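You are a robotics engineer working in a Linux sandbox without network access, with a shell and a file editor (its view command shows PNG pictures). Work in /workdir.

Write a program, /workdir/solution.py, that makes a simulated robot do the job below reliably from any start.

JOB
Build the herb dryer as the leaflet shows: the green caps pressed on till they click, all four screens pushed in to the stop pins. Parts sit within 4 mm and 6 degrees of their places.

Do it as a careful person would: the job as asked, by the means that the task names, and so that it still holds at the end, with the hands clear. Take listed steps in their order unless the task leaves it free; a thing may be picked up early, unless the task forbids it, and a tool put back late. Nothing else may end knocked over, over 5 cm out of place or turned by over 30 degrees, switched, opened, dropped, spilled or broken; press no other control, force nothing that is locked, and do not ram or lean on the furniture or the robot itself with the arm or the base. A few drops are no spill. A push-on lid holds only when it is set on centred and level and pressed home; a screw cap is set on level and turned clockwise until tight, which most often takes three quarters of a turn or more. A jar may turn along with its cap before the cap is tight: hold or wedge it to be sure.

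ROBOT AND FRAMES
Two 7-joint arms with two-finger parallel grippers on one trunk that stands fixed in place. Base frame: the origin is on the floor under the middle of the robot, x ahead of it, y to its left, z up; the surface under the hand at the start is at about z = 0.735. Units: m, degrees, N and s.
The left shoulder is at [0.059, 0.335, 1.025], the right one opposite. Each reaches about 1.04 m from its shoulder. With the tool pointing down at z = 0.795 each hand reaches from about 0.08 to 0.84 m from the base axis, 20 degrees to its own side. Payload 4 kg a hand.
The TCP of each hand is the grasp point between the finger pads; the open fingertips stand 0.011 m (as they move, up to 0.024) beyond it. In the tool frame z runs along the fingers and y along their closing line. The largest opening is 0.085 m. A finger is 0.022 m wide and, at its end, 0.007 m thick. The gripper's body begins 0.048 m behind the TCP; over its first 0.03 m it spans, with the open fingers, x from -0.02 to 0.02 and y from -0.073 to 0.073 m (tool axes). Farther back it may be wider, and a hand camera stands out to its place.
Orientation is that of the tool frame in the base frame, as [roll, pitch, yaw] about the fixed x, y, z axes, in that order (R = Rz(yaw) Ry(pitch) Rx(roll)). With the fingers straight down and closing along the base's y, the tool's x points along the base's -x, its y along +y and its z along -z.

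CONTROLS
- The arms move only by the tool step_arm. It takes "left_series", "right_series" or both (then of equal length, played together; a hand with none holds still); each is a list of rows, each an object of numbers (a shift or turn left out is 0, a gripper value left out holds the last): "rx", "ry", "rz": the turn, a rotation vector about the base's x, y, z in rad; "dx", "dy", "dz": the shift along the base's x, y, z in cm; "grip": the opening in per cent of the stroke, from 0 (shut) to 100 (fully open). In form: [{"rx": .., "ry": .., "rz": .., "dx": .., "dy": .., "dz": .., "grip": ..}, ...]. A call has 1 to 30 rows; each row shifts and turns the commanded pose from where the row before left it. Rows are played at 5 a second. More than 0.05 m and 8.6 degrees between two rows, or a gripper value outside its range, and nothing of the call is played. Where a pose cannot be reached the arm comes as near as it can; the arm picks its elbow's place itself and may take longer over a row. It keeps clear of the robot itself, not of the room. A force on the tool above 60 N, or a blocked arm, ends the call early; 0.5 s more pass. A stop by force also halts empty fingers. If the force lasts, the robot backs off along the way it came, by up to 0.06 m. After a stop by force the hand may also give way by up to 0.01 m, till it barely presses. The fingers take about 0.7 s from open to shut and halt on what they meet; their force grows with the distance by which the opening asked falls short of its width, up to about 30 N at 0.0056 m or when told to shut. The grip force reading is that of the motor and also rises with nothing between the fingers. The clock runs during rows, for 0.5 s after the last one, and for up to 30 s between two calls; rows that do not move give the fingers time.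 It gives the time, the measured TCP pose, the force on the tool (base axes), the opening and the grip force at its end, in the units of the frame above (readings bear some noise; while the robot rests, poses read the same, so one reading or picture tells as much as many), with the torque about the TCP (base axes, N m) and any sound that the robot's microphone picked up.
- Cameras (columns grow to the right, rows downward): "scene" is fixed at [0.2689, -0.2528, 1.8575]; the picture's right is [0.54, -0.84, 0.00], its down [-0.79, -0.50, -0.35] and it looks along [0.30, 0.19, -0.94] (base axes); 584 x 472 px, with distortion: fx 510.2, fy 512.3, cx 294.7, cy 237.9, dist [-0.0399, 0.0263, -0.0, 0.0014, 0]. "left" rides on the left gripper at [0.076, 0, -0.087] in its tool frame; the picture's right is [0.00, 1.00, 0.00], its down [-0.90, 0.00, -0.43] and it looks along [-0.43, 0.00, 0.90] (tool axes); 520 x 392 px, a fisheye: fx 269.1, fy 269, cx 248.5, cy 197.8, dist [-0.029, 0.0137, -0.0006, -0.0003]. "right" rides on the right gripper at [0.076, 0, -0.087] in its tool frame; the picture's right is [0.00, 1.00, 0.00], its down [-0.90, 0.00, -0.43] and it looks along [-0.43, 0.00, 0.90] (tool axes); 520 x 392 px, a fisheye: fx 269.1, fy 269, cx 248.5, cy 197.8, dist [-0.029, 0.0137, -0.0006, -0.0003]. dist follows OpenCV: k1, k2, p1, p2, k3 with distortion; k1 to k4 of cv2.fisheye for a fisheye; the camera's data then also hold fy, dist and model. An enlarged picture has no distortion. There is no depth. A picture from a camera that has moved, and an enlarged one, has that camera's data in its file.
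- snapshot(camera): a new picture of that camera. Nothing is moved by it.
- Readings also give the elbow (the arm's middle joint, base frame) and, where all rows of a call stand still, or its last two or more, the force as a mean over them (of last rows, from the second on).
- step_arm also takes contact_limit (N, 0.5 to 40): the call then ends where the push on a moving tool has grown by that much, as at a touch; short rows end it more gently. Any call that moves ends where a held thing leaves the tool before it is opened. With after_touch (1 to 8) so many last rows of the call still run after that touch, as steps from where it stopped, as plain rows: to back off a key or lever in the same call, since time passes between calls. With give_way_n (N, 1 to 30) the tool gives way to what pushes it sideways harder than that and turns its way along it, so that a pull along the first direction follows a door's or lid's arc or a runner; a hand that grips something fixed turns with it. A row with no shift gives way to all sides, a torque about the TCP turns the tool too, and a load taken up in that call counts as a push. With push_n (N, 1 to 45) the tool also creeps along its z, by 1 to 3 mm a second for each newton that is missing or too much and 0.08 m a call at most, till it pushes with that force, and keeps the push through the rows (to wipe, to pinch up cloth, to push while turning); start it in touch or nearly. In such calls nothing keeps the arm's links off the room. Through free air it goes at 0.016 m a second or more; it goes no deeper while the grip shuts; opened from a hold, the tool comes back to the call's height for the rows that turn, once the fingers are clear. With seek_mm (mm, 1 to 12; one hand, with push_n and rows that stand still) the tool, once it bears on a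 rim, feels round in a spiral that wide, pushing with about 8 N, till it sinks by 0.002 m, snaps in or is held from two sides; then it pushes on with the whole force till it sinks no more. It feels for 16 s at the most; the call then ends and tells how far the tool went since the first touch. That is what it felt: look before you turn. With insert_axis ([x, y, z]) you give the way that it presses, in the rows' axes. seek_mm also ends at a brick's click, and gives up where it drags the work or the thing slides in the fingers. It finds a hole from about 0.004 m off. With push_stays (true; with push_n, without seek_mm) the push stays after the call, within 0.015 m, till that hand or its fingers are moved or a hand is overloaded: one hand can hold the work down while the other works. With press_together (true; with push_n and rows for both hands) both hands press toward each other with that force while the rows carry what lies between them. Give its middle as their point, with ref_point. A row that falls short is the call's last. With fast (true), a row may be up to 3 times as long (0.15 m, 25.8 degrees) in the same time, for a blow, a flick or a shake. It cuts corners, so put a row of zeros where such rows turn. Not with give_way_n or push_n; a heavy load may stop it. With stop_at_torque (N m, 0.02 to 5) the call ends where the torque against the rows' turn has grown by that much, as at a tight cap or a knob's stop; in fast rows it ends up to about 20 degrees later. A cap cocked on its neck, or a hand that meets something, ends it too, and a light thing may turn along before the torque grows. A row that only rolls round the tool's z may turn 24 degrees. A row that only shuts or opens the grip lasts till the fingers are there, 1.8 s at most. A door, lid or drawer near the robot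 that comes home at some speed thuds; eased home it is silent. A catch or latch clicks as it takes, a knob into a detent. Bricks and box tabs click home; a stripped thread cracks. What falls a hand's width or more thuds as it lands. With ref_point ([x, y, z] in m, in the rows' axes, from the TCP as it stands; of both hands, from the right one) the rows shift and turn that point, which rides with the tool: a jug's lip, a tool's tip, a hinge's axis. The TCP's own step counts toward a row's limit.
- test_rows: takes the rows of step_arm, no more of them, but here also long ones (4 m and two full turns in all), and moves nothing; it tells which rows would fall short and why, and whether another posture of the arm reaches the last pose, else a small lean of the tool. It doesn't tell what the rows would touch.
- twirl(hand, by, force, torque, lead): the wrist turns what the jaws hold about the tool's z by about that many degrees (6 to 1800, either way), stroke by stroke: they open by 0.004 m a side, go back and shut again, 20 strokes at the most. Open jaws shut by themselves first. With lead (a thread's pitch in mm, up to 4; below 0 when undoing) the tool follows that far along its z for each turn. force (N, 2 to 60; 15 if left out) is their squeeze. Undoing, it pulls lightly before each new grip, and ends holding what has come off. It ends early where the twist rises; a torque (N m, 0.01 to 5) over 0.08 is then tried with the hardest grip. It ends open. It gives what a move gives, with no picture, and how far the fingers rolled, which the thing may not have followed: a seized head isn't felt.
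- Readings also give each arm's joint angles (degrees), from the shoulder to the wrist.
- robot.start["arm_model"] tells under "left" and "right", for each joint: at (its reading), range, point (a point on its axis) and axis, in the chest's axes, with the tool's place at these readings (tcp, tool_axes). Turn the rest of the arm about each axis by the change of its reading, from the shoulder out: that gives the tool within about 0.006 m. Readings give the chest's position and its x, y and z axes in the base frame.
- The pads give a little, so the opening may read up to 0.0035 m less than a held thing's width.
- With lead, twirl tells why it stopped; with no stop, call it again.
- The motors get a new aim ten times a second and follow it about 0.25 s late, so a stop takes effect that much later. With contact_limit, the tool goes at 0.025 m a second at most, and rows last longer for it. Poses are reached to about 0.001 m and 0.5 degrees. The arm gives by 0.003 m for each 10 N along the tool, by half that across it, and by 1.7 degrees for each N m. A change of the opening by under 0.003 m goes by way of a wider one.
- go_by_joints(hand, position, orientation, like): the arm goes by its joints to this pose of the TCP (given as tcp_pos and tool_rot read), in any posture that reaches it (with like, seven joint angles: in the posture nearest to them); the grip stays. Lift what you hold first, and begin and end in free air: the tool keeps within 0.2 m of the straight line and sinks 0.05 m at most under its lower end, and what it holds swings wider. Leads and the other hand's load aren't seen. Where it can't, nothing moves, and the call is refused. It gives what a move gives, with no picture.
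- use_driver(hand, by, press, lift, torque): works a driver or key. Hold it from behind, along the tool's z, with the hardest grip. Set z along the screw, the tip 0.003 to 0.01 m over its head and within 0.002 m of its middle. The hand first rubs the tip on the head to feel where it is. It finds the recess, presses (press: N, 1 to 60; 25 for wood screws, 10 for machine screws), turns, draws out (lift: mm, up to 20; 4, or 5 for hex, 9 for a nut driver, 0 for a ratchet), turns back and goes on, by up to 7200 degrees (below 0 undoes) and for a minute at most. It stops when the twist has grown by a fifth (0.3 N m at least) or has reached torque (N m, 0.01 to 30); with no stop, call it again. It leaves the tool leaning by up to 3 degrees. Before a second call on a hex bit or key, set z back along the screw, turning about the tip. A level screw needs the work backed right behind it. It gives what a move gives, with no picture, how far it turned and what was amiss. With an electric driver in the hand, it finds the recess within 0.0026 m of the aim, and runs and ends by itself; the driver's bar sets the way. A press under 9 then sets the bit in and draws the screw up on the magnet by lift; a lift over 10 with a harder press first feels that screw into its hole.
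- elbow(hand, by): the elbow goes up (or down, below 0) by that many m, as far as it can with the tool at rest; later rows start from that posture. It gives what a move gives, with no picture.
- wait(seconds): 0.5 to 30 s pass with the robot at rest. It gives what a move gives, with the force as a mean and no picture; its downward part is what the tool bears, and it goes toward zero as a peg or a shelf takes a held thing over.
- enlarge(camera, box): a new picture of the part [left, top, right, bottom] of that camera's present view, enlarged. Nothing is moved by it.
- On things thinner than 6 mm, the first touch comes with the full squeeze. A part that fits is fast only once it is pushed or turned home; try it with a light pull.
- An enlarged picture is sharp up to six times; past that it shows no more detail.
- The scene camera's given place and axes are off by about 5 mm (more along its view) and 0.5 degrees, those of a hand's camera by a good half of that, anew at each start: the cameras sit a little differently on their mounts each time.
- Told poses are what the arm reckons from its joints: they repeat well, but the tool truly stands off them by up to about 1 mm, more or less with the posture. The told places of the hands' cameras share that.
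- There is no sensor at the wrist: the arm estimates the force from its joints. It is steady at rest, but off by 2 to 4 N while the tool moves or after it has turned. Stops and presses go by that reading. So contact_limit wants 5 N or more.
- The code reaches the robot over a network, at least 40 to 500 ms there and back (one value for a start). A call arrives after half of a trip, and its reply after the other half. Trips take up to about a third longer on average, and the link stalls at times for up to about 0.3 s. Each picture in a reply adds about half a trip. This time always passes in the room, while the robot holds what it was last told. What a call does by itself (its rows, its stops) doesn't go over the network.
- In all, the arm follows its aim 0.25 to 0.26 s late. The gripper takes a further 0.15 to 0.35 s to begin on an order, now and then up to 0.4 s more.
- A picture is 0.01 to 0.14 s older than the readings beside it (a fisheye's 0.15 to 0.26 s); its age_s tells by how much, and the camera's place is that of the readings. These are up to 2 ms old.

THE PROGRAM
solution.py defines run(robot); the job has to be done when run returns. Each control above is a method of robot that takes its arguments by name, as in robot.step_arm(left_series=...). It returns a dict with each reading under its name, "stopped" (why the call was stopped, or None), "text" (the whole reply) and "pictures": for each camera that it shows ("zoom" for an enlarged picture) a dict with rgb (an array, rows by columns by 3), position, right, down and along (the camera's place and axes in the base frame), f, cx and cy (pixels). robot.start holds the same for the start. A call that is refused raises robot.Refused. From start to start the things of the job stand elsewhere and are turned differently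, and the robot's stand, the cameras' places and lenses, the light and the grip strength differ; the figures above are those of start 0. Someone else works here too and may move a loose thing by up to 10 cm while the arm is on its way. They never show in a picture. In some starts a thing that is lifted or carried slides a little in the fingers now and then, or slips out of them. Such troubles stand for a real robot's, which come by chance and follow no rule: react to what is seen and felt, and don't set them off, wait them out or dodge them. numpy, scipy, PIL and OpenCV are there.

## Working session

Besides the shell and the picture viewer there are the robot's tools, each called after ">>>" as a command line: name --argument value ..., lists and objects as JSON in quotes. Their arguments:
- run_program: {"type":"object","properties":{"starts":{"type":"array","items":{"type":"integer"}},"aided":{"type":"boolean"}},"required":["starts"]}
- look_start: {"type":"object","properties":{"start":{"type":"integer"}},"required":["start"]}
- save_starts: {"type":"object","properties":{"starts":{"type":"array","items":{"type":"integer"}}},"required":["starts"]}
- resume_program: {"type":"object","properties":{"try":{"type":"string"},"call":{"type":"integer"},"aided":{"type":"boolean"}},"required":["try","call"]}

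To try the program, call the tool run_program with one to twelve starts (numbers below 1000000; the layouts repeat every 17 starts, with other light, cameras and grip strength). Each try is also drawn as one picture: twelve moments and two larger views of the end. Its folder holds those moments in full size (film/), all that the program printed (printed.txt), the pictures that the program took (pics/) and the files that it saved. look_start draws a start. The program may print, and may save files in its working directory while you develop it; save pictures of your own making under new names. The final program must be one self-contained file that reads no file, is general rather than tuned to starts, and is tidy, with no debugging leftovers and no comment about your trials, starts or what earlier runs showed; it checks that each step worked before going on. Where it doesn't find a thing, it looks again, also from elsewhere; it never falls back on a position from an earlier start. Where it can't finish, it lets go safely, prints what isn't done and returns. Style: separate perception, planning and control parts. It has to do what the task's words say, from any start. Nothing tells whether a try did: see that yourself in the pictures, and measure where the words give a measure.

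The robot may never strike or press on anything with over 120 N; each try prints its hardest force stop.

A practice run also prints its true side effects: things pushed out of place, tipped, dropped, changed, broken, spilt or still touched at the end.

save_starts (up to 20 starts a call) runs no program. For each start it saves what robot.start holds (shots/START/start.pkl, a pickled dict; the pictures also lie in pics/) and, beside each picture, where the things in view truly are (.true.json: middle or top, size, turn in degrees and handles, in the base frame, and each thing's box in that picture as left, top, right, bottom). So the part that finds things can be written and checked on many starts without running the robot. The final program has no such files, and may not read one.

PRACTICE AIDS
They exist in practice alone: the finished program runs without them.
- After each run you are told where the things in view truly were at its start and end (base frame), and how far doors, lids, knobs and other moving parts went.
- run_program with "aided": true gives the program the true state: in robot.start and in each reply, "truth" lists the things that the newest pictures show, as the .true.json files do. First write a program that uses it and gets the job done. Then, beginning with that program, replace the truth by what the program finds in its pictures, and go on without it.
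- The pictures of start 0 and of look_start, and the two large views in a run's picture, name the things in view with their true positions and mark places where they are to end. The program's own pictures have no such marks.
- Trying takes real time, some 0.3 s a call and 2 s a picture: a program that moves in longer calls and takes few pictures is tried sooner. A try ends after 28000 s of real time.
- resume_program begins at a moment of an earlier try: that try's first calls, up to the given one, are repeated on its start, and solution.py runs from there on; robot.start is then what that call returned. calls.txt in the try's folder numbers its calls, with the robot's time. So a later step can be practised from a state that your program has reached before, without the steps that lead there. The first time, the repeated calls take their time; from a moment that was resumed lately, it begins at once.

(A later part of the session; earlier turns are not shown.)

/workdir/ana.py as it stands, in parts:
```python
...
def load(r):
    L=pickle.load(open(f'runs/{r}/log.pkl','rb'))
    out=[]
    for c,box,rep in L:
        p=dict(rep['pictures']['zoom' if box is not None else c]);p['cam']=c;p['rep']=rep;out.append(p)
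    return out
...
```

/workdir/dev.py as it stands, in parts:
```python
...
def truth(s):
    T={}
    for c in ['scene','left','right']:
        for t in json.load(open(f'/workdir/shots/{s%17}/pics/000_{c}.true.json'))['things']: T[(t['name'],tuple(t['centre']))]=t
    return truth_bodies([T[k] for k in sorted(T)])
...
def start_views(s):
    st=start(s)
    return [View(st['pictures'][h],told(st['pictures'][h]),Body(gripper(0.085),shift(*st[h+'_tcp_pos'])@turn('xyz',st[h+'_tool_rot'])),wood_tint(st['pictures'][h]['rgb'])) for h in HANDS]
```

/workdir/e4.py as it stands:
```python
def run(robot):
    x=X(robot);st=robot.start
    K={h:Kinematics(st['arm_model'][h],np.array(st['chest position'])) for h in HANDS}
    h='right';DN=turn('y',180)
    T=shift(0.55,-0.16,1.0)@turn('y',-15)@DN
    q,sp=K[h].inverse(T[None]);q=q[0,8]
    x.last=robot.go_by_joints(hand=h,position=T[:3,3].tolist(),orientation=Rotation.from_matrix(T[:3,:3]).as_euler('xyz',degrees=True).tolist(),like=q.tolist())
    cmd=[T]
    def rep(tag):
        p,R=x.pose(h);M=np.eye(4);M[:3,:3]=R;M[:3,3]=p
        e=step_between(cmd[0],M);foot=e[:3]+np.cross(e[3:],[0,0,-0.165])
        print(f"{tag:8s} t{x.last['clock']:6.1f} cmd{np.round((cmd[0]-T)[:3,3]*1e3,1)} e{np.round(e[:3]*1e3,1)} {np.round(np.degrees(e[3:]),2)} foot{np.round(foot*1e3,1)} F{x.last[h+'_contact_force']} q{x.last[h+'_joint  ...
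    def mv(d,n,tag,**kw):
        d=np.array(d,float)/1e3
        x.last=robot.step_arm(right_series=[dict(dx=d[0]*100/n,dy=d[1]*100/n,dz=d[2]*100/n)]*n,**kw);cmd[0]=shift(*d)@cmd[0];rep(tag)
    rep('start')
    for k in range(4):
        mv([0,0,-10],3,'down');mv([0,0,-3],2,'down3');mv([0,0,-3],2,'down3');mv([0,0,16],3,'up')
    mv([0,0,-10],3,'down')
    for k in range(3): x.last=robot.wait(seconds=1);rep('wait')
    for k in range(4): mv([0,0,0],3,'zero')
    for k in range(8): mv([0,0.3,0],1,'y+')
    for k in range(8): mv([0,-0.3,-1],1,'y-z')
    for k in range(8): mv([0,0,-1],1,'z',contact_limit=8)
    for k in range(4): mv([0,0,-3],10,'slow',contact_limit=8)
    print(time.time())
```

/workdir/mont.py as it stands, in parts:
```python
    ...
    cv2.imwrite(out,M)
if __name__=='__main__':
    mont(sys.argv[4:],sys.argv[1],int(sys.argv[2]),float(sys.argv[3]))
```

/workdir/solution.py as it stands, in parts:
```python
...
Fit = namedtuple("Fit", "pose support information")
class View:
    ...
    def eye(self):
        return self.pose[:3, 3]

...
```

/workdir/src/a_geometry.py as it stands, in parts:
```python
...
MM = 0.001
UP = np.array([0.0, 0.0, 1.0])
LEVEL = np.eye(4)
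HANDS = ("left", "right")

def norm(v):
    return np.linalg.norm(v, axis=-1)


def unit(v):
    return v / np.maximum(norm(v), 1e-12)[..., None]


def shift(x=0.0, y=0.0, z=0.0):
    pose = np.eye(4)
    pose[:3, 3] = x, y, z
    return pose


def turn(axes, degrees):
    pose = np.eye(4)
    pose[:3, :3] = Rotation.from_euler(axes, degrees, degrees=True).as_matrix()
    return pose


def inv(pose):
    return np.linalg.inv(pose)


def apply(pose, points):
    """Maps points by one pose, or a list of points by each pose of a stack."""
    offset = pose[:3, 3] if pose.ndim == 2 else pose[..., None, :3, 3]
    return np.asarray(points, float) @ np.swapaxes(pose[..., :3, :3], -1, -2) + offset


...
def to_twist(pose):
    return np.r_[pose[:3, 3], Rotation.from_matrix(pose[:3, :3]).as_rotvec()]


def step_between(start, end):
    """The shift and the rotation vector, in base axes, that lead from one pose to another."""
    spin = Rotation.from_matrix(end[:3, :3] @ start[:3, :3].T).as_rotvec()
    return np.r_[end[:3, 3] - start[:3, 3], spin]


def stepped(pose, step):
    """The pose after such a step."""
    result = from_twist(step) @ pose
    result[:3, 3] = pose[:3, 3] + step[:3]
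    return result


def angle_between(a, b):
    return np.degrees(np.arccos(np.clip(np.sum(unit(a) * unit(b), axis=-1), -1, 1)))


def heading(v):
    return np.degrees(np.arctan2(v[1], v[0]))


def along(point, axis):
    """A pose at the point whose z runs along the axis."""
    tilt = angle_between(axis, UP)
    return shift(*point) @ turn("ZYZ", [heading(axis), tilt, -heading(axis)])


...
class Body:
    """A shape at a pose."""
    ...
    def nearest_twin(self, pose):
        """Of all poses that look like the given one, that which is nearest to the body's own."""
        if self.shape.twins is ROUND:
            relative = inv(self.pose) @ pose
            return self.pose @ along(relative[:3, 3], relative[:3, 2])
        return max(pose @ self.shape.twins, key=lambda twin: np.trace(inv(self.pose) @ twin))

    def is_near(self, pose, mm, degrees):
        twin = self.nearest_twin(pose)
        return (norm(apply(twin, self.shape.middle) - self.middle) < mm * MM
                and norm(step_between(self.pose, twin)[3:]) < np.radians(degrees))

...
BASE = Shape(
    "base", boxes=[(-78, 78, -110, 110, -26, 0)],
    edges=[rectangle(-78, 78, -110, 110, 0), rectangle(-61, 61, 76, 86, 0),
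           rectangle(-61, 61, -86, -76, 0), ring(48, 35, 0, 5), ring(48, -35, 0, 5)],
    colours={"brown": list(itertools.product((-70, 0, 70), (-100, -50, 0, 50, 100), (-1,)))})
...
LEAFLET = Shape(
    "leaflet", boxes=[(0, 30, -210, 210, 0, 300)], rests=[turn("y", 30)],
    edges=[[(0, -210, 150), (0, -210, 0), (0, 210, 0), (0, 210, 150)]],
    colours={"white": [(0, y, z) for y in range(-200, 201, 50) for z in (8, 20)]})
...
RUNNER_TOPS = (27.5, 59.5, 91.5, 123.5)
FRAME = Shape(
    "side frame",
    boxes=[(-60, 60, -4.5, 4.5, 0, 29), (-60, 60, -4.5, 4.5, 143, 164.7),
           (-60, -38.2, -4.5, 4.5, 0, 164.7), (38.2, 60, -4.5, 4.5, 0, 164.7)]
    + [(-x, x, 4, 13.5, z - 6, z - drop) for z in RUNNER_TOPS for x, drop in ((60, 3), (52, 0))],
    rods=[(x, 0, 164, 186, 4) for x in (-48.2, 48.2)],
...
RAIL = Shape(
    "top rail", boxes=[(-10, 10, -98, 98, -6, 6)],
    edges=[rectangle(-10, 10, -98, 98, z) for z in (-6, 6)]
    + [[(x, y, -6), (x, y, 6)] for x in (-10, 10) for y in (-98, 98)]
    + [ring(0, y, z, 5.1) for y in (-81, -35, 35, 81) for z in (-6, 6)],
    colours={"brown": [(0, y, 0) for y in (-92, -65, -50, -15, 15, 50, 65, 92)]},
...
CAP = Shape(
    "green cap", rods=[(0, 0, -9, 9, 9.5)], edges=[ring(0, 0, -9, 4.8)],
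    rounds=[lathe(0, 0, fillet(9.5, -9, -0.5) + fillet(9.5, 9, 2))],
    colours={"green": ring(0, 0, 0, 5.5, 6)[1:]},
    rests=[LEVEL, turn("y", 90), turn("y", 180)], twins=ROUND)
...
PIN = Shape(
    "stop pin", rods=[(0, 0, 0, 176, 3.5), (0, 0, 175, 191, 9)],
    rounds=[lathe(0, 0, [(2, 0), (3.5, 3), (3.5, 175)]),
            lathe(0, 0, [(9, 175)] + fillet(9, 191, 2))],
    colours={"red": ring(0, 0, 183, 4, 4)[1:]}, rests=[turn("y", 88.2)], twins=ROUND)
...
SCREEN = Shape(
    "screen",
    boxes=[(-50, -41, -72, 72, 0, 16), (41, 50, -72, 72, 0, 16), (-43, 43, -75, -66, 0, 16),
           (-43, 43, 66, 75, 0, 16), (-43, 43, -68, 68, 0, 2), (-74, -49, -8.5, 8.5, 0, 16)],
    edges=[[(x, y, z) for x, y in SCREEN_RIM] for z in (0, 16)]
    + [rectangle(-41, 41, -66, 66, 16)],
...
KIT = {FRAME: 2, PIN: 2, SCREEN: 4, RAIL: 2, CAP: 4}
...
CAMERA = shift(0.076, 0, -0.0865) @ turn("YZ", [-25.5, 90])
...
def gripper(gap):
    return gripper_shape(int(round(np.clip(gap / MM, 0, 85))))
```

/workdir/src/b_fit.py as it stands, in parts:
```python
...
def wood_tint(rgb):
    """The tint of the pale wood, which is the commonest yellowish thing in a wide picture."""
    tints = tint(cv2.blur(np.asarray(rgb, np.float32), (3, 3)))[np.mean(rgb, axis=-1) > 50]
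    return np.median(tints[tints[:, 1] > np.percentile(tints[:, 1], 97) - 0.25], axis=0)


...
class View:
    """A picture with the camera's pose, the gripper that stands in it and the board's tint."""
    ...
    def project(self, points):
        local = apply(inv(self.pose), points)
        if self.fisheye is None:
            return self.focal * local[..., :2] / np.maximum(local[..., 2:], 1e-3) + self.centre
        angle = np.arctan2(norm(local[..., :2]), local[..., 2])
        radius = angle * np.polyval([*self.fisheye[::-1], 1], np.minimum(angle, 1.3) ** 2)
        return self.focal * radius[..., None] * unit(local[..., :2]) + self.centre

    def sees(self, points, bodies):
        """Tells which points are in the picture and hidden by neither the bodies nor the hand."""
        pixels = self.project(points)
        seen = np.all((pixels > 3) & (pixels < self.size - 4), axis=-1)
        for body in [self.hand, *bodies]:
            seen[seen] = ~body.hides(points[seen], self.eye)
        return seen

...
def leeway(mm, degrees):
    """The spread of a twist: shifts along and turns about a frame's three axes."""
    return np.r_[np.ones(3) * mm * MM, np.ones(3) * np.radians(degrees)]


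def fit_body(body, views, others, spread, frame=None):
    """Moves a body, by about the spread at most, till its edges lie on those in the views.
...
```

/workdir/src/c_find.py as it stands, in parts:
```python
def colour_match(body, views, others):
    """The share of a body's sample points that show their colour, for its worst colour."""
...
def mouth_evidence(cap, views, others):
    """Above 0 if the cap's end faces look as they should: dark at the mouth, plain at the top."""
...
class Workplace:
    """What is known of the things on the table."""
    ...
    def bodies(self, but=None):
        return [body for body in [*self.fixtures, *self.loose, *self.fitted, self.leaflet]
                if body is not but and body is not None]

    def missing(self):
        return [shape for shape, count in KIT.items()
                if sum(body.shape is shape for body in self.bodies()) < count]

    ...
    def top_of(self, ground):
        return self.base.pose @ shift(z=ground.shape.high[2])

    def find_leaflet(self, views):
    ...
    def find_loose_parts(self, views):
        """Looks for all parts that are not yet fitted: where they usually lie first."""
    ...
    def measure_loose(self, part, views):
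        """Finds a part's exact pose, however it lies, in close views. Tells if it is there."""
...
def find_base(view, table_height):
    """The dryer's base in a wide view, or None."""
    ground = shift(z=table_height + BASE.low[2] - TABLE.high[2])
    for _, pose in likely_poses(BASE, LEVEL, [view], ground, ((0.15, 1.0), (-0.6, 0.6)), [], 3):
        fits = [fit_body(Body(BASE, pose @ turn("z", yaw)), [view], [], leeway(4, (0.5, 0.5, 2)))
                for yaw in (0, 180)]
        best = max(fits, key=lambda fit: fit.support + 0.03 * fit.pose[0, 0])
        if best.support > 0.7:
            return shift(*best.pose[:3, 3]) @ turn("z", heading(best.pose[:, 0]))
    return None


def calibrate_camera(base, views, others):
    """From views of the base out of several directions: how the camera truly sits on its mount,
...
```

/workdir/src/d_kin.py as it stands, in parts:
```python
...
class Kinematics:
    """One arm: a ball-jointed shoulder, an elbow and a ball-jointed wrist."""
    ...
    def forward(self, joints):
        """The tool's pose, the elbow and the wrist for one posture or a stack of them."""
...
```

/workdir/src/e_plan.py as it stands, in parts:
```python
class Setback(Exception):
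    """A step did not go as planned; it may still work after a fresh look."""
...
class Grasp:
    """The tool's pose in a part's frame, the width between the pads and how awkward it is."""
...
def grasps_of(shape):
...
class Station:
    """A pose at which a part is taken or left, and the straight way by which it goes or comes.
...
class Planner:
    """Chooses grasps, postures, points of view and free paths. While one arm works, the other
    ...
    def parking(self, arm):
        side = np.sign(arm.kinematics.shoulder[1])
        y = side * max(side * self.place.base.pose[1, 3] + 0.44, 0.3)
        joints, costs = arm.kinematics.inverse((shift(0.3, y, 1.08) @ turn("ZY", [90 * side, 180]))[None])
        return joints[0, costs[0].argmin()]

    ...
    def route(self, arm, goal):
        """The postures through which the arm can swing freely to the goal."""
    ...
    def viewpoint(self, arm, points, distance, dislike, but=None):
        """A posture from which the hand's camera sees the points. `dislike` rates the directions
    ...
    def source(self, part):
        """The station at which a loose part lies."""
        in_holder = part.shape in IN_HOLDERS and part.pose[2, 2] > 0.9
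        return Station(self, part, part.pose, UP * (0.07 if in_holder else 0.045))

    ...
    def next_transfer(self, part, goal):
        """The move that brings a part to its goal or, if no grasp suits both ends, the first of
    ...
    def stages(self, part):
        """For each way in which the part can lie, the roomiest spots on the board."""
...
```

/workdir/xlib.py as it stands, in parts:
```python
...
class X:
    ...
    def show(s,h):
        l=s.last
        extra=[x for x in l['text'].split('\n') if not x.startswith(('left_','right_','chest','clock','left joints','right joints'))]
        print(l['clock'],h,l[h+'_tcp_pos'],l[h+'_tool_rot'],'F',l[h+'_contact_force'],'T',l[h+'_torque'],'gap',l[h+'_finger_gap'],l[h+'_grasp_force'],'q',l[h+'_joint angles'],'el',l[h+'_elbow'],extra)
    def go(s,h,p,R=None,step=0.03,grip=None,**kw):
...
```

```bash
cd /workdir && cat > src/f_arm.py <<'EOF'


# ======================================================================================
# Control
# ======================================================================================

class Arm:
    """Moves one arm, works its gripper and takes pictures with its camera. A part that it holds
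    is its load; the load's pose follows the tool."""

    TOUCH = 7.0

    def __init__(self, robot, hand):
        start = robot.start
        self.robot, self.hand = robot, hand
        self.kinematics = Kinematics(start["arm_model"][hand], np.array(start["chest position"]))
        self.first_picture = start["pictures"][hand]
        self.board_tint = wood_tint(self.first_picture["rgb"])
        self.mount = LEVEL
        self.load, self.load_width = None, 0.0
        self._read(start)
        self.aim = self.pose[:3, 3]

    def _read(self, reply):
        pose = shift(*reply[f"{self.hand}_tcp_pos"]) @ turn("xyz", reply[f"{self.hand}_tool_rot"])
        if self.load:
            self.load.pose = pose @ inv(self.pose) @ self.load.pose
        self.pose, self.reply = pose, reply
        self.joints = np.array(reply[f"{self.hand}_joint angles"], float)
        self.gap = reply[f"{self.hand}_finger_gap"]

    def _call(self, control, **arguments):
        """Makes one call and tells whether it ran to its end."""
        try:
            self._read(getattr(self.robot, control)(**arguments))
        except self.robot.Refused as refusal:
            raise Setback(f"the {self.hand} arm refused a move: {refusal}") from None
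        if self.reply["stopped"]:
            self.aim = self.pose[:3, 3]
        if self.load and self.gap < self.load_width - 4 * MM:
            name, self.load = self.load.shape.name, None
            raise Setback(f"the {name} left the fingers")
        return not self.reply["stopped"]

    def _play(self, rows, **options):
        return self._call("step_arm", **{f"{self.hand}_series": rows}, **options)

    def swing_to(self, joints):
        """Goes to a posture by the joints."""
        pose = self.kinematics.forward(joints)[0]
        self.aim = pose[:3, 3]
        angles = Rotation.from_matrix(pose[:3, :3]).as_euler("xyz", degrees=True)
        if not self._call("go_by_joints", hand=self.hand, position=self.aim.tolist(),
                          orientation=angles.tolist(), like=joints.tolist()):
            raise Setback(f"the {self.hand} arm was stopped: {self.reply['stopped']}")

    def slide_to(self, pose, limit=None, pace=10 * MM):
        """Goes straight to a pose, by `pace` a row, and tells whether it got there before the push
        on the tool grew by the limit. Steps count from the aim, as the readings jitter about it."""
        step = np.r_[pose[:3, 3] - self.aim, step_between(self.pose, pose)[3:]]
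        count = int(max(norm(step[:3]) / pace, norm(step[3:]) / np.radians(4))) + 1
        values = step / count * (100, 100, 100, 1, 1, 1)
        row = dict(zip(("dx", "dy", "dz", "rx", "ry", "rz"), values.tolist()))
        options = {"contact_limit": limit} if limit else {}
        for played in range(0, count, 30):
            if not self._play([row] * min(30, count - played), **options):
                return False
        self.aim = 0.75 * pose[:3, 3] + 0.25 * self.pose[:3, 3]
        return True

    def feel_to(self, pose, pace=3 * MM, limit=TOUCH):
        """Like slide_to, but a touch counts only if it is felt twice at the same place."""
        last = None
        while not self.slide_to(pose, limit, pace):
            left = norm(pose[:3, 3] - self.pose[:3, 3])
            if last is not None and left > last - 1.5 * MM:
                return False
            last = left
        return True

    def set_gap(self, gap):
        self._play([{"grip": float(np.clip(100 * gap / 0.085, 0, 100))}])

    def grab(self, part, width):
        self.set_gap(0)
        self._call("wait", seconds=0.5)
        if not -3.5 * MM < self.gap - width < 2.5 * MM:
            self.set_gap(max(self.gap, width) + FINGER_ROOM)
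            raise Setback(f"the fingers did not close on the {part.shape.name}")
        self.load, self.load_width = part, self.gap

    def let_go(self):
        self.load = None
        self.set_gap(self.gap + FINGER_ROOM)
        self.slide_to(self.pose @ shift(z=-APPROACH))

    def view_of(self, picture):
        told = shift(*picture["position"])
        axes = np.array([picture["right"], picture["down"], picture["along"]]).T
        told[:3, :3] = Rotation.from_matrix(axes).as_matrix()
        return View(picture, told @ self.mount, Body(gripper(self.gap), self.pose), self.board_tint)

    def wide_view(self):
        self._call("wait", seconds=0.5)
        return self.view_of(self.robot.snapshot(camera=self.hand)["pictures"][self.hand])

    def close_views(self, *groups):
        """An enlarged view of each group of points."""
        self._call("wait", seconds=0.5)
        lens = View(self.first_picture, self.pose @ CAMERA @ self.mount, None, None)
        views = []
        for points in groups:
            pixels = np.clip(lens.project(points), 0, lens.size)
            half = np.clip(np.ptp(pixels, axis=0).max() / 2 + 14, 45, lens.size[1] / 2)
            middle = np.clip((pixels.min(0) + pixels.max(0)) / 2, half, lens.size - half)
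            box = np.r_[middle - half, middle + half].astype(int).tolist()
            reply = self.robot.enlarge(camera=self.hand, box=box)
            views.append(self.view_of(reply["pictures"]["zoom"]))
        return views
EOF
cat > src/g_job.py <<'EOF'


# ======================================================================================
# The job
# ======================================================================================

class Step:
    """The fitting of one part. It goes to its seat along a straight way, against `direction`.

    gates: how far from the seat it enters an opening; probe: how far it is put in before that is
    checked; guides: the bodies that fix the seat; part: the body that sits there in the end."""

    direction = UP

    def __init__(self, name, base):
        self.name, self.base, self.part = name, base, None

    def pose_at(self, distance):
        return shift(*distance * self.direction) @ self.seat()


class FrameStep(Step):
    shape, gates, probe = FRAME, [16 * MM], 3 * MM

    def __init__(self, name, base, side):
        super().__init__(name, base)
        self.side, self.guides = side, [base]

    def seat(self):
        return (self.base.pose @ shift(0, 0.081 * self.side, -self.gates[0])
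                @ turn("z", 90 + 90 * self.side))

    def point(self, x, z):
        """A point in the fitted frame's middle plane; x counts toward the rear of the dryer."""
        return apply(self.part.pose, np.array([-self.side * x, 0, z]) * MM)


class RailStep(Step):
    shape, gates, probe = RAIL, [22.3 * MM], 7 * MM

    def __init__(self, name, base, frames, x):
        super().__init__(name, base)
        self.frames, self.x = frames, x

    @property
    def guides(self):
        return [frame.part for frame in self.frames]

    def seat(self):
        right, left = (frame.point(self.x, 180) for frame in self.frames)
        return shift(*(right + left) / 2 - 9.3 * MM * UP) @ turn("z", heading(left - right) - 90)


class CapStep(Step):
    shape, gates, probe = CAP, [10.3 * MM], 4 * MM

    def __init__(self, name, base, frame, rail):
        super().__init__(name, base)
        self.frame, self.rail = frame, rail

    @property
    def guides(self):
        return [self.frame.part]

    def seat(self):
        return shift(*self.frame.point(self.rail.x, 185.7))


class PinStep(Step):
    shape, gates, probe = PIN, [175 * MM, 14.3 * MM], 6 * MM

    def __init__(self, name, base, rail, side):
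        super().__init__(name, base)
        self.rail, self.side = rail, side

    @property
    def guides(self):
        return [self.rail.part, self.base]

    def holes(self):
        lower = apply(self.base.pose, (0.048, 0.035 * self.side, 0))
        uppers = apply(self.rail.part.pose, [(0, -0.035, 0), (0, 0.035, 0)]) + 6 * MM * UP
        return lower, min(uppers, key=lambda upper: norm(upper - lower))

    @property
    def direction(self):
        lower, upper = self.holes()
        return unit(upper - lower)

    def seat(self):
        return along(self.holes()[1], self.direction) @ shift(z=-0.175)


class ScreenStep(Step):
    shape, gates, probe = SCREEN, [104.5 * MM], 25 * MM

    def __init__(self, name, base, frames, height):
        super().__init__(name, base)
        self.frames, self.height = frames, height

    @property
    def guides(self):
        return [frame.part for frame in self.frames]

    @property
    def direction(self):
        return -self.base.pose[:3, 0]

    def seat(self):
        middle = np.mean([frame.point(-5.5, self.height) for frame in self.frames], axis=0)
        return shift(*middle) @ turn("z", heading(-self.direction))

    def pose_at(self, distance):
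        return shift(z=2.5 * MM) @ super().pose_at(distance)


def assembly_steps(base):
    """The steps in the order of the leaflet."""
    sides = {"right": -1, "left": 1}
    frames = [FrameStep(f"{name} side frame", base, side) for name, side in sides.items()]
    rails = [RailStep(f"{name} rail", base, frames, x)
             for name, x in (("rear", 48.2), ("front", -48.2))]
    caps = [CapStep(f"{name} cap of the {rail.name}", base, frame, rail)
            for rail in rails for name, frame in zip(sides, frames)]
    pins = [PinStep(f"{name} stop pin", base, rails[0], side) for name, side in sides.items()]
    screens = [ScreenStep(f"screen {number}", base, frames, height)
               for number, height in enumerate(RUNNER_TOPS, 1)]
    return frames + rails + caps + pins + screens


def unlike(views, target, degrees):
    """A penalty for directions that lie within so many degrees of an earlier view."""
    return lambda directions: sum(
        np.maximum(degrees - angle_between(directions, view.eye - target), 0) / 3 for view in views)


class Job:
    ATTEMPTS = 5
    LOOKOUTS = [(-0.03, 0.13), (-0.03, 0.44), (-0.03, -0.13), (-0.03, -0.44)]
    FURTHER_LOOKOUTS = [(0.15, -0.3), (-0.16, -0.28), (0.12, 0.0), (0.15, 0.3), (-0.16, 0.28)]
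    NUDGES = [(0, 0), (0, 0), (0, 0.5), (0, -0.5), (0.8, 0), (-0.8, 0), (0, 1), (0, -1)]

    def __init__(self, robot):
        self.arms = [Arm(robot, hand) for hand in HANDS]
        self.parked = set()
        self.place = self.planner = None
        self.steps = []

    def run(self):
        self.set_base(self.find_base())
        poses = [self.calibrate(arm) for arm in reversed(self.arms)]
        self.set_base(stepped(poses[0], step_between(*poses) / 2))
        self.steps = assembly_steps(self.place.base)
        self.survey()
        for step in self.steps:
            self.complete(step)
        for arm in self.arms:
            self.park(arm)

    def complete(self, step):
        for attempt in range(self.ATTEMPTS):
            try:
                return self.fit_part(step, attempt)
            except Setback as setback:
                print(f"{step.name}: {setback}")
                self.free_hands()
                self.survey()
        raise Setback(f"the {step.name} could not be fitted")

    # ---- getting about

    def park(self, arm):
        if arm not in self.parked:
            for posture in self.planner.route(arm, self.planner.parking(arm)):
                arm.swing_to(posture)
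            self.parked.add(arm)

    def travel(self, arm, goal):
        self.park(next(other for other in self.arms if other is not arm))
        self.parked.discard(arm)
        for posture in self.planner.route(arm, goal):
            arm.swing_to(posture)

    def arm_for(self, point):
        """The arm on the point's side; near the middle, the one that is already at work."""
        return min(self.arms, key=lambda arm: abs(arm.kinematics.shoulder[1] - point[1])
                   + 0.2 * (arm in self.parked))

    # ---- looking

    def set_base(self, pose):
        self.place = Workplace(pose)
        self.planner = Planner(self.place, self.arms)

    def find_base(self):
        for rise in range(3):
            for arm in self.arms:
                if rise:
                    arm.slide_to(shift(-0.05, 0, 0.05) @ arm.pose)
                view = arm.wide_view() if rise else arm.view_of(arm.first_picture)
                if (pose := find_base(view, TABLE_HEIGHT)) is not None:
                    return pose
        raise Setback("the dryer's base is nowhere to be seen")

    def calibrate(self, arm):
        """Looks at the base from several sides to find how the camera sits on the hand."""
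        base, views = self.place.base, []
        top = apply(base.pose, BASE.segments[:12, 0])

        def dislike(directions, tools):
            turns = [angle_between(tools[:, :3, 0], view.hand.pose[:3, 0]) for view in views]
            slant = (12, 38, 25, 38)[len(views) % 4]
            return (np.abs(angle_between(directions, UP) - slant) / 8
                    + unlike(views, base.middle, 35)(directions)
                    + sum(np.maximum(75 - turned, 0) / 12 for turned in turns))

        while len(views) < 7:
            self.travel(arm, self.planner.viewpoint(arm, top, 0.28, dislike, base))
            views += arm.close_views(top)
            if len(views) >= 4 and (found := calibrate_camera(base, views, self.place.bodies(base))):
                arm.mount, pose = found
                return pose
        raise Setback(f"the {arm.hand} camera does not show the base clearly")

    def survey(self):
        """Looks over the table, from more places if need be, and finds all loose parts."""
        views = []
        for lookouts in (self.LOOKOUTS, self.FURTHER_LOOKOUTS):
            spots = apply(self.place.top_of(self.place.board), np.c_[lookouts, [0] * len(lookouts)])
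            for spot in sorted(spots, key=lambda spot: self.arm_for(spot) in self.parked):
                views.append(self.overlook(self.arm_for(spot), spot))
            if not self.place.leaflet:
                self.place.find_leaflet(views)
            self.place.find_loose_parts(views)
            if not self.place.missing():
                return

    def overlook(self, arm, spot):
        def dislike(directions, tools):
            return (angle_between(directions, np.array([-0.15, 0, 1])) / 8
                    + angle_between(tools[:, :3, 0], np.array([-1, 0, 0])) / 30)

        self.travel(arm, self.planner.viewpoint(arm, spot[None] + 0.2 * UP, 0.22, dislike))
        if arm.gap < 0.08:
            arm.set_gap(0.085)
        return arm.wide_view()

    def look_closely(self, part, views=(), wish=UP, slant=22):
        """One more close view of a part, unlike the earlier ones, at about that slant to `wish`."""
        arm = self.arm_for(part.middle)

        def dislike(directions, _):
            return (np.abs(angle_between(directions, wish) - slant) / 15
                    + unlike(views, part.middle, 35)(directions))

        distance = 0.18 + 0.8 * part.shape.radius
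        self.travel(arm, self.planner.viewpoint(arm, part.surface, distance, dislike, part))
        return [*views, *arm.close_views(part.surface)]

    def inspect_loose(self, part):
        views = self.look_closely(part, self.look_closely(part))
        found = self.place.measure_loose(part, views)
        if found and part.shape is CAP and abs(part.pose[2, 2]) < 0.8:
            if mouth_evidence(part, views, self.place.bodies(part)) < 0.5:
                end = -np.sign(part.pose[0, 2]) * part.pose[:3, 2]
                views = self.look_closely(part, views, end + 0.8 * UP, 0)
                found = self.place.measure_loose(part, views)
        if not found:
            raise Setback(f"the {part.shape.name} is not where it was")

    def refit(self, body, views, spread, frame=None):
        """Corrects a body's pose from new views, if it shows in them."""
        frame = shift(*body.middle) if frame is None else frame
        fit = fit_body(body, views, self.place.bodies(body), spread, frame)
        if fit.support > 0.5:
            body.pose = fit.pose
        return fit.support > 0.5

    def measure_load(self, arm, views):
        """Finds how the part sits between the pads, where it may have slid or turned."""
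        near, far = (fit_body(arm.load, views, self.place.bodies(arm.load), spread, arm.pose)
                     for spread in (leeway((1.2, 0.5, 1.2), (0.5, 1.5, 0.5)),
                                    leeway((7, 0.6, 7), (1, 9, 1))))
        fit = far if far.support > near.support + 0.05 else near
        if fit.support < 0.4:
            raise Setback(f"the {arm.load.shape.name} does not sit in the fingers as it should")
        arm.load.pose = fit.pose

    # ---- handling

    def fit_part(self, step, attempt):
        part = self.choose_part(step, attempt)
        for _ in range(5):
            self.inspect_loose(part)
            way = (step.gates[0] + 0.018) * step.direction
            goal = Station(self.planner, part, step.pose_at(0), way)
            move = self.planner.next_transfer(part, goal)
            self.pick(part, move)
            self.travel(move.arm, move.place.away)
            if move.station is goal:
                self.insert(move.arm, step)
                return self.confirm(step, part)
            self.lay_down(move.arm, move.place.pose)
        raise Setback(f"the {part.shape.name} did not come to lie as needed")

    def choose_part(self, step, attempt):
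        def effort(part):
            needed = step_between(part.pose, part.nearest_twin(step.pose_at(step.gates[0])))
            return norm(needed[:3]) + 0.2 * norm(needed[3:])

        parts = sorted((part for part in self.place.loose if part.shape is step.shape), key=effort)
        if not parts:
            raise Setback(f"no {step.shape.name} is in sight")
        return parts[attempt // 2 % len(parts)]

    def pick(self, part, move):
        arm, grasp = move.arm, move.grasp
        part.pose = move.pick.pose
        arm.set_gap(grasp.width + FINGER_ROOM)
        self.travel(arm, move.pick.outside)
        views = arm.close_views(part.surface)
        if not (self.refit(part, views, leeway((1.5, 1.5, 0.5), (0.3, 0.3, 1)))
                and colour_match(part, views, self.place.bodies(part)) > 0.4):
            raise Setback(f"the {part.shape.name} is not where it was")
        tool = part.pose @ grasp.pose
        if not arm.feel_to(tool, pace=5 * MM) and norm(tool[:3, 3] - arm.pose[:3, 3]) > 3 * MM:
            arm.slide_to(tool @ shift(z=-APPROACH))
            raise Setback(f"the hand met something on its way to the {part.shape.name}")
        try:
            arm.grab(part, grasp.width)
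        except Setback:
            arm.slide_to(tool @ shift(z=-APPROACH))
            raise
        arm.slide_to(shift(*self.planner.source(part).way) @ tool, pace=6 * MM)
        self.measure_load(arm, arm.close_views(part.surface))

    @staticmethod
    def tool_for(arm, pose):
        """The tool's pose that puts its load at the given pose."""
        return arm.load.nearest_twin(pose) @ inv(arm.load.pose) @ arm.pose

    def lay_down(self, arm, pose):
        self.measure_load(arm, arm.close_views(arm.load.surface))
        arm.feel_to(self.tool_for(arm, shift(z=0.3 * MM) @ pose))
        arm.let_go()

    def free_hands(self):
        """Lays down what a hand still holds."""
        for arm in self.arms:
            if arm.load:
                part = arm.load
                grasp = Grasp(part.shape, inv(part.pose) @ arm.pose, arm.gap)
                reaches = [stage.reach(arm, grasp, arm.joints) for stage in self.planner.stages(part)]
                reach = min(filter(None, reaches), key=lambda one: one.cost, default=None)
                if reach is None:
                    raise Setback(f"there is no place to lay the {part.shape.name} down")
                self.travel(arm, reach.away)
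                self.lay_down(arm, reach.pose)

    def sight_load(self, arm, step):
        """Measures the held part and what it goes into, in the same pictures."""
        part = arm.load
        leads = apply(part.pose, LEADS[part.shape])
        views = arm.close_views(np.vstack([part.surface, leads]))
        seen = views[0].sees(leads, [part])
        if part.shape in (FRAME, PIN) and seen.any():
            views += arm.close_views(leads[seen])
        self.measure_load(arm, views)
        for guide in step.guides:
            self.refit(guide, views, leeway((1, 1, 0.3), 0.15), shift(*leads.mean(0)))

    def pass_gate(self, arm, step, gate):
        """Lines the held part up before an opening and puts it in a little."""
        for nudge in self.NUDGES:
            self.sight_load(arm, step)
            offset = shift(*np.array(nudge) * MM)
            before = self.tool_for(arm, offset @ step.pose_at(gate + 4 * MM))
            arm.feel_to(before)
            inside = offset @ step.pose_at(gate - step.probe)
            if arm.feel_to(self.tool_for(arm, inside), pace=max(step.probe / 6, MM)):
                self.measure_load(arm, arm.close_views(arm.load.surface))
                if arm.load.is_near(inside, 2, 1.5 + 0.04 / step.shape.radius):
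                    return
            arm.slide_to(shift(*4 * MM * step.direction) @ before)
        raise Setback(f"the {step.shape.name} does not go in")

    def insert(self, arm, step):
        self.sight_load(arm, step)
        for gate in step.gates:
            arm.feel_to(self.tool_for(arm, step.pose_at(gate + 7 * MM)), pace=5 * MM)
            self.pass_gate(arm, step, gate)
        arm.feel_to(self.tool_for(arm, step.pose_at(4 * MM)), pace=4 * MM)
        arm.feel_to(self.tool_for(arm, step.pose_at(-4 * MM)), pace=MM)
        if step.shape is CAP:
            arm.slide_to(self.tool_for(arm, step.pose_at(-14 * MM)), limit=30, pace=MM)
        arm.let_go()

    def confirm(self, step, part):
        views = self.look_closely(part, self.look_closely(part, slant=45), slant=45)
        seen = self.refit(part, views, leeway(2, 1.5))
        self.place.loose.remove(part)
        self.place.fitted.append(part)
        for guide in step.guides:
            self.refit(guide, views, leeway((1.5, 1.5, 0.5), 0.3))
        step.part = part
        print(step.name, seen, np.round(to_twist(inv(part.nearest_twin(step.seat())) @ part.pose) / leeway(1, 1), 1))


def run(robot):
    job = Job(robot)
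    try:
        job.run()
    except Setback as setback:
        left = ", ".join(step.name for step in job.steps if step.part is None) or "everything"
        print(f"Stopped because {setback}. Not done: {left}.")
    else:
        print("The herb dryer is built.")
EOF
sed -i 's/^HANDS = ("left", "right")/HANDS = ("left", "right")\nTABLE_HEIGHT = 0.735/' src/a_geometry.py
sed -i 's/ground = shift(z=table_height + BASE.low\[2\] - TABLE.high\[2\])/ground = shift(z=table_height + BASE.low[2] - TABLE.high[2])/' src/c_find.py
cat > fake.py <<'EOF'
"""kinematic dry run of the job with perfect perception: python3 fake.py starts..."""
from dev import *
import sys,dev,traceback
class Fake:
    class Refused(Exception): pass
    def __init__(s,n):
        s.start=start(n);s.clock=0;s.pics=0;s.swings=0
        s.K={h:Kinematics(s.start['arm_model'][h],np.array(s.start['chest position'])) for h in HANDS}
        s.q={h:np.array(s.start[h+'_joint angles']) for h in HANDS};s.gap={h:0.085 for h in HANDS};s.width=0
    def reply(s):
        r={'stopped':None,'text':'click','clock':s.clock}
        for h in HANDS:
            T=s.K[h].forward(s.q[h])[0]
            r.update({h+'_tcp_pos':T[:3,3],h+'_tool_rot':Rotation.from_matrix(T[:3,:3]).as_euler('xyz',degrees=True),h+'_joint angles':s.q[h],h+'_finger_gap':s.gap[h],h+'_contact_force':[0,0,0]})
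        return r
    def wait(s,seconds): s.clock+=seconds+0.3;return s.reply()
    def go_by_joints(s,hand,position,orientation,like):
        s.swings+=1;s.clock+=np.abs(s.q[hand]-like).max()/20+1.2;s.q[hand]=np.array(like);return s.reply()
    def step_arm(s,left_series=None,right_series=None,**kw):
        h='left' if left_series else 'right';s.clock+=0.8
        for r in left_series or right_series:
            s.clock+=0.2
            if 'grip' in r: s.gap[h]=max(r['grip']*0.00085,s.width if r['grip']==0 else 0);continue
            if not r: continue
            T=stepped(s.K[h].forward(s.q[h])[0],np.array([r[k] for k in('dx','dy','dz','rx','ry','rz')])/[100,100,100,1,1,1])
            for it in range(2):
                F=s.K[h].forward(s.q[h]+0.01*np.eye(8,7))[0];J=np.c_[F[:7,:3,3]-F[7,:3,3],Rotation.from_matrix(F[:7,:3,:3]@F[7,:3,:3].T).as_rotvec()].T/0.01
                s.q[h]=s.q[h]+np.linalg.pinv(J)@step_between(F[7],T)
        return s.reply()
    def snapshot(s,camera): s.pics+=1;return {'pictures':{camera:s.pic(camera)}}
    def enlarge(s,camera,box): s.pics+=1;return {'pictures':{'zoom':s.pic(camera)}}
    def pic(s,h):
        C=s.K[h].forward(s.q[h])[0]@CAMERA
        return dict(s.start['pictures'][h],position=C[:3,3],right=C[:3,0],down=C[:3,1],along=C[:3,2])
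def describe(part,m):
    a=m.pick.pose@m.grasp.pose;b=m.place.pose@m.grasp.pose
    t=lambda T:f"{angle_between(T[:3,2],-UP):.0f}{'^' if T[2,0]>0.05 else 'v' if T[2,0]<-0.05 else ''}"
    return f"{part.shape.name.split()[-1][:3]}:{m.arm.hand[0]}{t(a)}>{t(b)},{m.grasp.area},c{m.cost:.0f}"
def dry(n,edit=None,only=None):
    Bs=truth(n);robot=Fake(n);out=[];t0=time.time()
    if edit: edit(Bs)
    try: leaf=pickle.load(open(f'/tmp/leaf{n}.pkl','rb'))
    except Exception:
        w=Workplace(Bs[0].pose);dev.fit_body=REAL['fit'];REAL['leaf'](w,start_views(n));leaf=w.leaflet and w.leaflet.pose;pickle.dump(leaf,open(f'/tmp/leaf{n}.pkl','wb'))
    if leaf is None: out.append('NOLEAF')
    dev.find_base=lambda *a:Bs[0].pose
    dev.calibrate_camera=lambda *a:(LEVEL,Bs[0].pose)
    dev.fit_body=lambda b,*a,**k:Fit(b.pose,1.0,np.eye(6)*1e9)
    dev.colour_match=dev.mouth_evidence=lambda *a:1.0
    Workplace.measure_loose=lambda *a:True
    def fl(w,v): w.leaflet=None if leaf is None else Body(LEAFLET,leaf)
    def fp(w,v): w.loose=[b for b in Bs[1:] if b not in w.fitted]
    Workplace.find_leaflet=fl;Workplace.find_loose_parts=fp
    def nt(s,part,goal):
        t=time.time();m=REAL['nt'](s,part,goal);robot.width=m.grasp.width
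        out.append(describe(part,m)+('' if m.station is goal else '*')+(f'({time.time()-t:.0f}s)' if time.time()-t>6 else ''));return m
    Planner.next_transfer=nt;Job.ATTEMPTS=1
    dev.print=lambda *a:out.append(' '.join(map(str,a))) if len(a)==1 else None
    try: run(robot)
    except Exception: traceback.print_exc()
    print(n,f'clock {robot.clock:.0f} pics {robot.pics} swings {robot.swings} cpu {time.time()-t0:.0f}',*out,flush=True)
REAL=dict(fit=fit_body,leaf=Workplace.find_leaflet,nt=Planner.next_transfer)
if __name__=='__main__':
    for n in sys.argv[1:]: dry(int(n))
EOF
export OMP_NUM_THREADS=1 OPENBLAS_NUM_THREADS=1; python3 -c "
from dev import *
for s in KIT: g=grasps_of(s);print(s.name,len(g),sum(x.sight>0 for x in g),len(s.surface))
print(len(gripper(0.03).surface))"; timeout 550 python3 -m cProfile -o /tmp/prof fake.py 0; python3 -c "
import pstats;pstats.Stats('/tmp/prof').sort_stats('cumtime').print_stats('src',22)" | tail -26 | cut -c1-150
```

```text
side frame 138 90 1510
stop pin 63 21 288
screen 254 128 964
top rail 185 143 224
green cap 223 191 48
2062
0 clock 727 pics 113 swings 115 cpu 145 fra:r1>0,484,c4 fra:l15v>15v,496,c5 rai:r0>0,220,c9 rai:r15v>15v,180,c4 cap:l30v>30v,160,c9(8s) cap:l15v>15v,248,c5 cap:r0>0,288,c4(7s) cap:r45^>45v,144,c7*(39s) cap:r15v>75^,196,c8(12s) pin:r15^>15^,220,c8 left stop pin: no grasp brings the stop pin to its place Stopped because the left stop pin could not be fitted. Not done: left stop pin, screen 1, screen 2, screen 3, screen 4.

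   ncalls  tottime  percall  cumtime  percall filename:lineno(function)
        1    0.000    0.000  140.271  140.271 /workdir/src/g_job.py:409(run)
        1    0.003    0.003  140.218  140.218 /workdir/src/g_job.py:149(run)
       10    0.000    0.000  138.561   13.856 /workdir/src/g_job.py:160(complete)
       10    0.019    0.002  137.568   13.757 /workdir/src/g_job.py:291(fit_part)
       11    0.005    0.000  108.183    9.835 /workdir/src/e_plan.py:265(next_transfer)
     6797    0.311    0.000  105.042    0.015 /workdir/src/e_plan.py:79(reach)
   262286   21.644    0.000   98.920    0.000 /workdir/src/a_geometry.py:210(distance)
     5118    2.564    0.001   74.759    0.015 /workdir/src/e_plan.py:110(_crowding)
       27    0.014    0.001   53.667    1.988 /workdir/src/e_plan.py:254(transfer)
     4234    0.693    0.000   29.353    0.007 /workdir/src/e_plan.py:156(arm_room)
   289625   23.520    0.000   24.832    0.000 /workdir/src/a_geometry.py:52(apply)
       76    0.007    0.000   20.416    0.269 /workdir/src/g_job.py:178(travel)
       87    0.013    0.000   20.117    0.231 /workdir/src/e_plan.py:180(route)
     1211    0.115    0.000   20.053    0.017 /workdir/src/e_plan.py:170(room)
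    34251    5.389    0.000   19.114    0.001 /workdir/src/a_geometry.py:158(distance)
      446    0.042    0.000   15.931    0.036 /workdir/src/e_plan.py:187(is_free)
     1477    0.018    0.000   15.556    0.011 /workdir/src/e_plan.py:194(<genexpr>)
       40    0.003    0.000   15.295    0.382 /workdir/src/g_job.py:248(look_closely)
     5009    2.494    0.000   11.959    0.002 /workdir/src/d_kin.py:56(inverse)
      385    0.002    0.000   11.647    0.030 /workdir/src/e_plan.py:203(<lambda>)
   268399    0.543    0.000    9.591    0.000 /workdir/src/a_geometry.py:48(inv)
       56    0.060    0.001    9.221    0.165 /workdir/src/e_plan.py:225(viewpoint)
```

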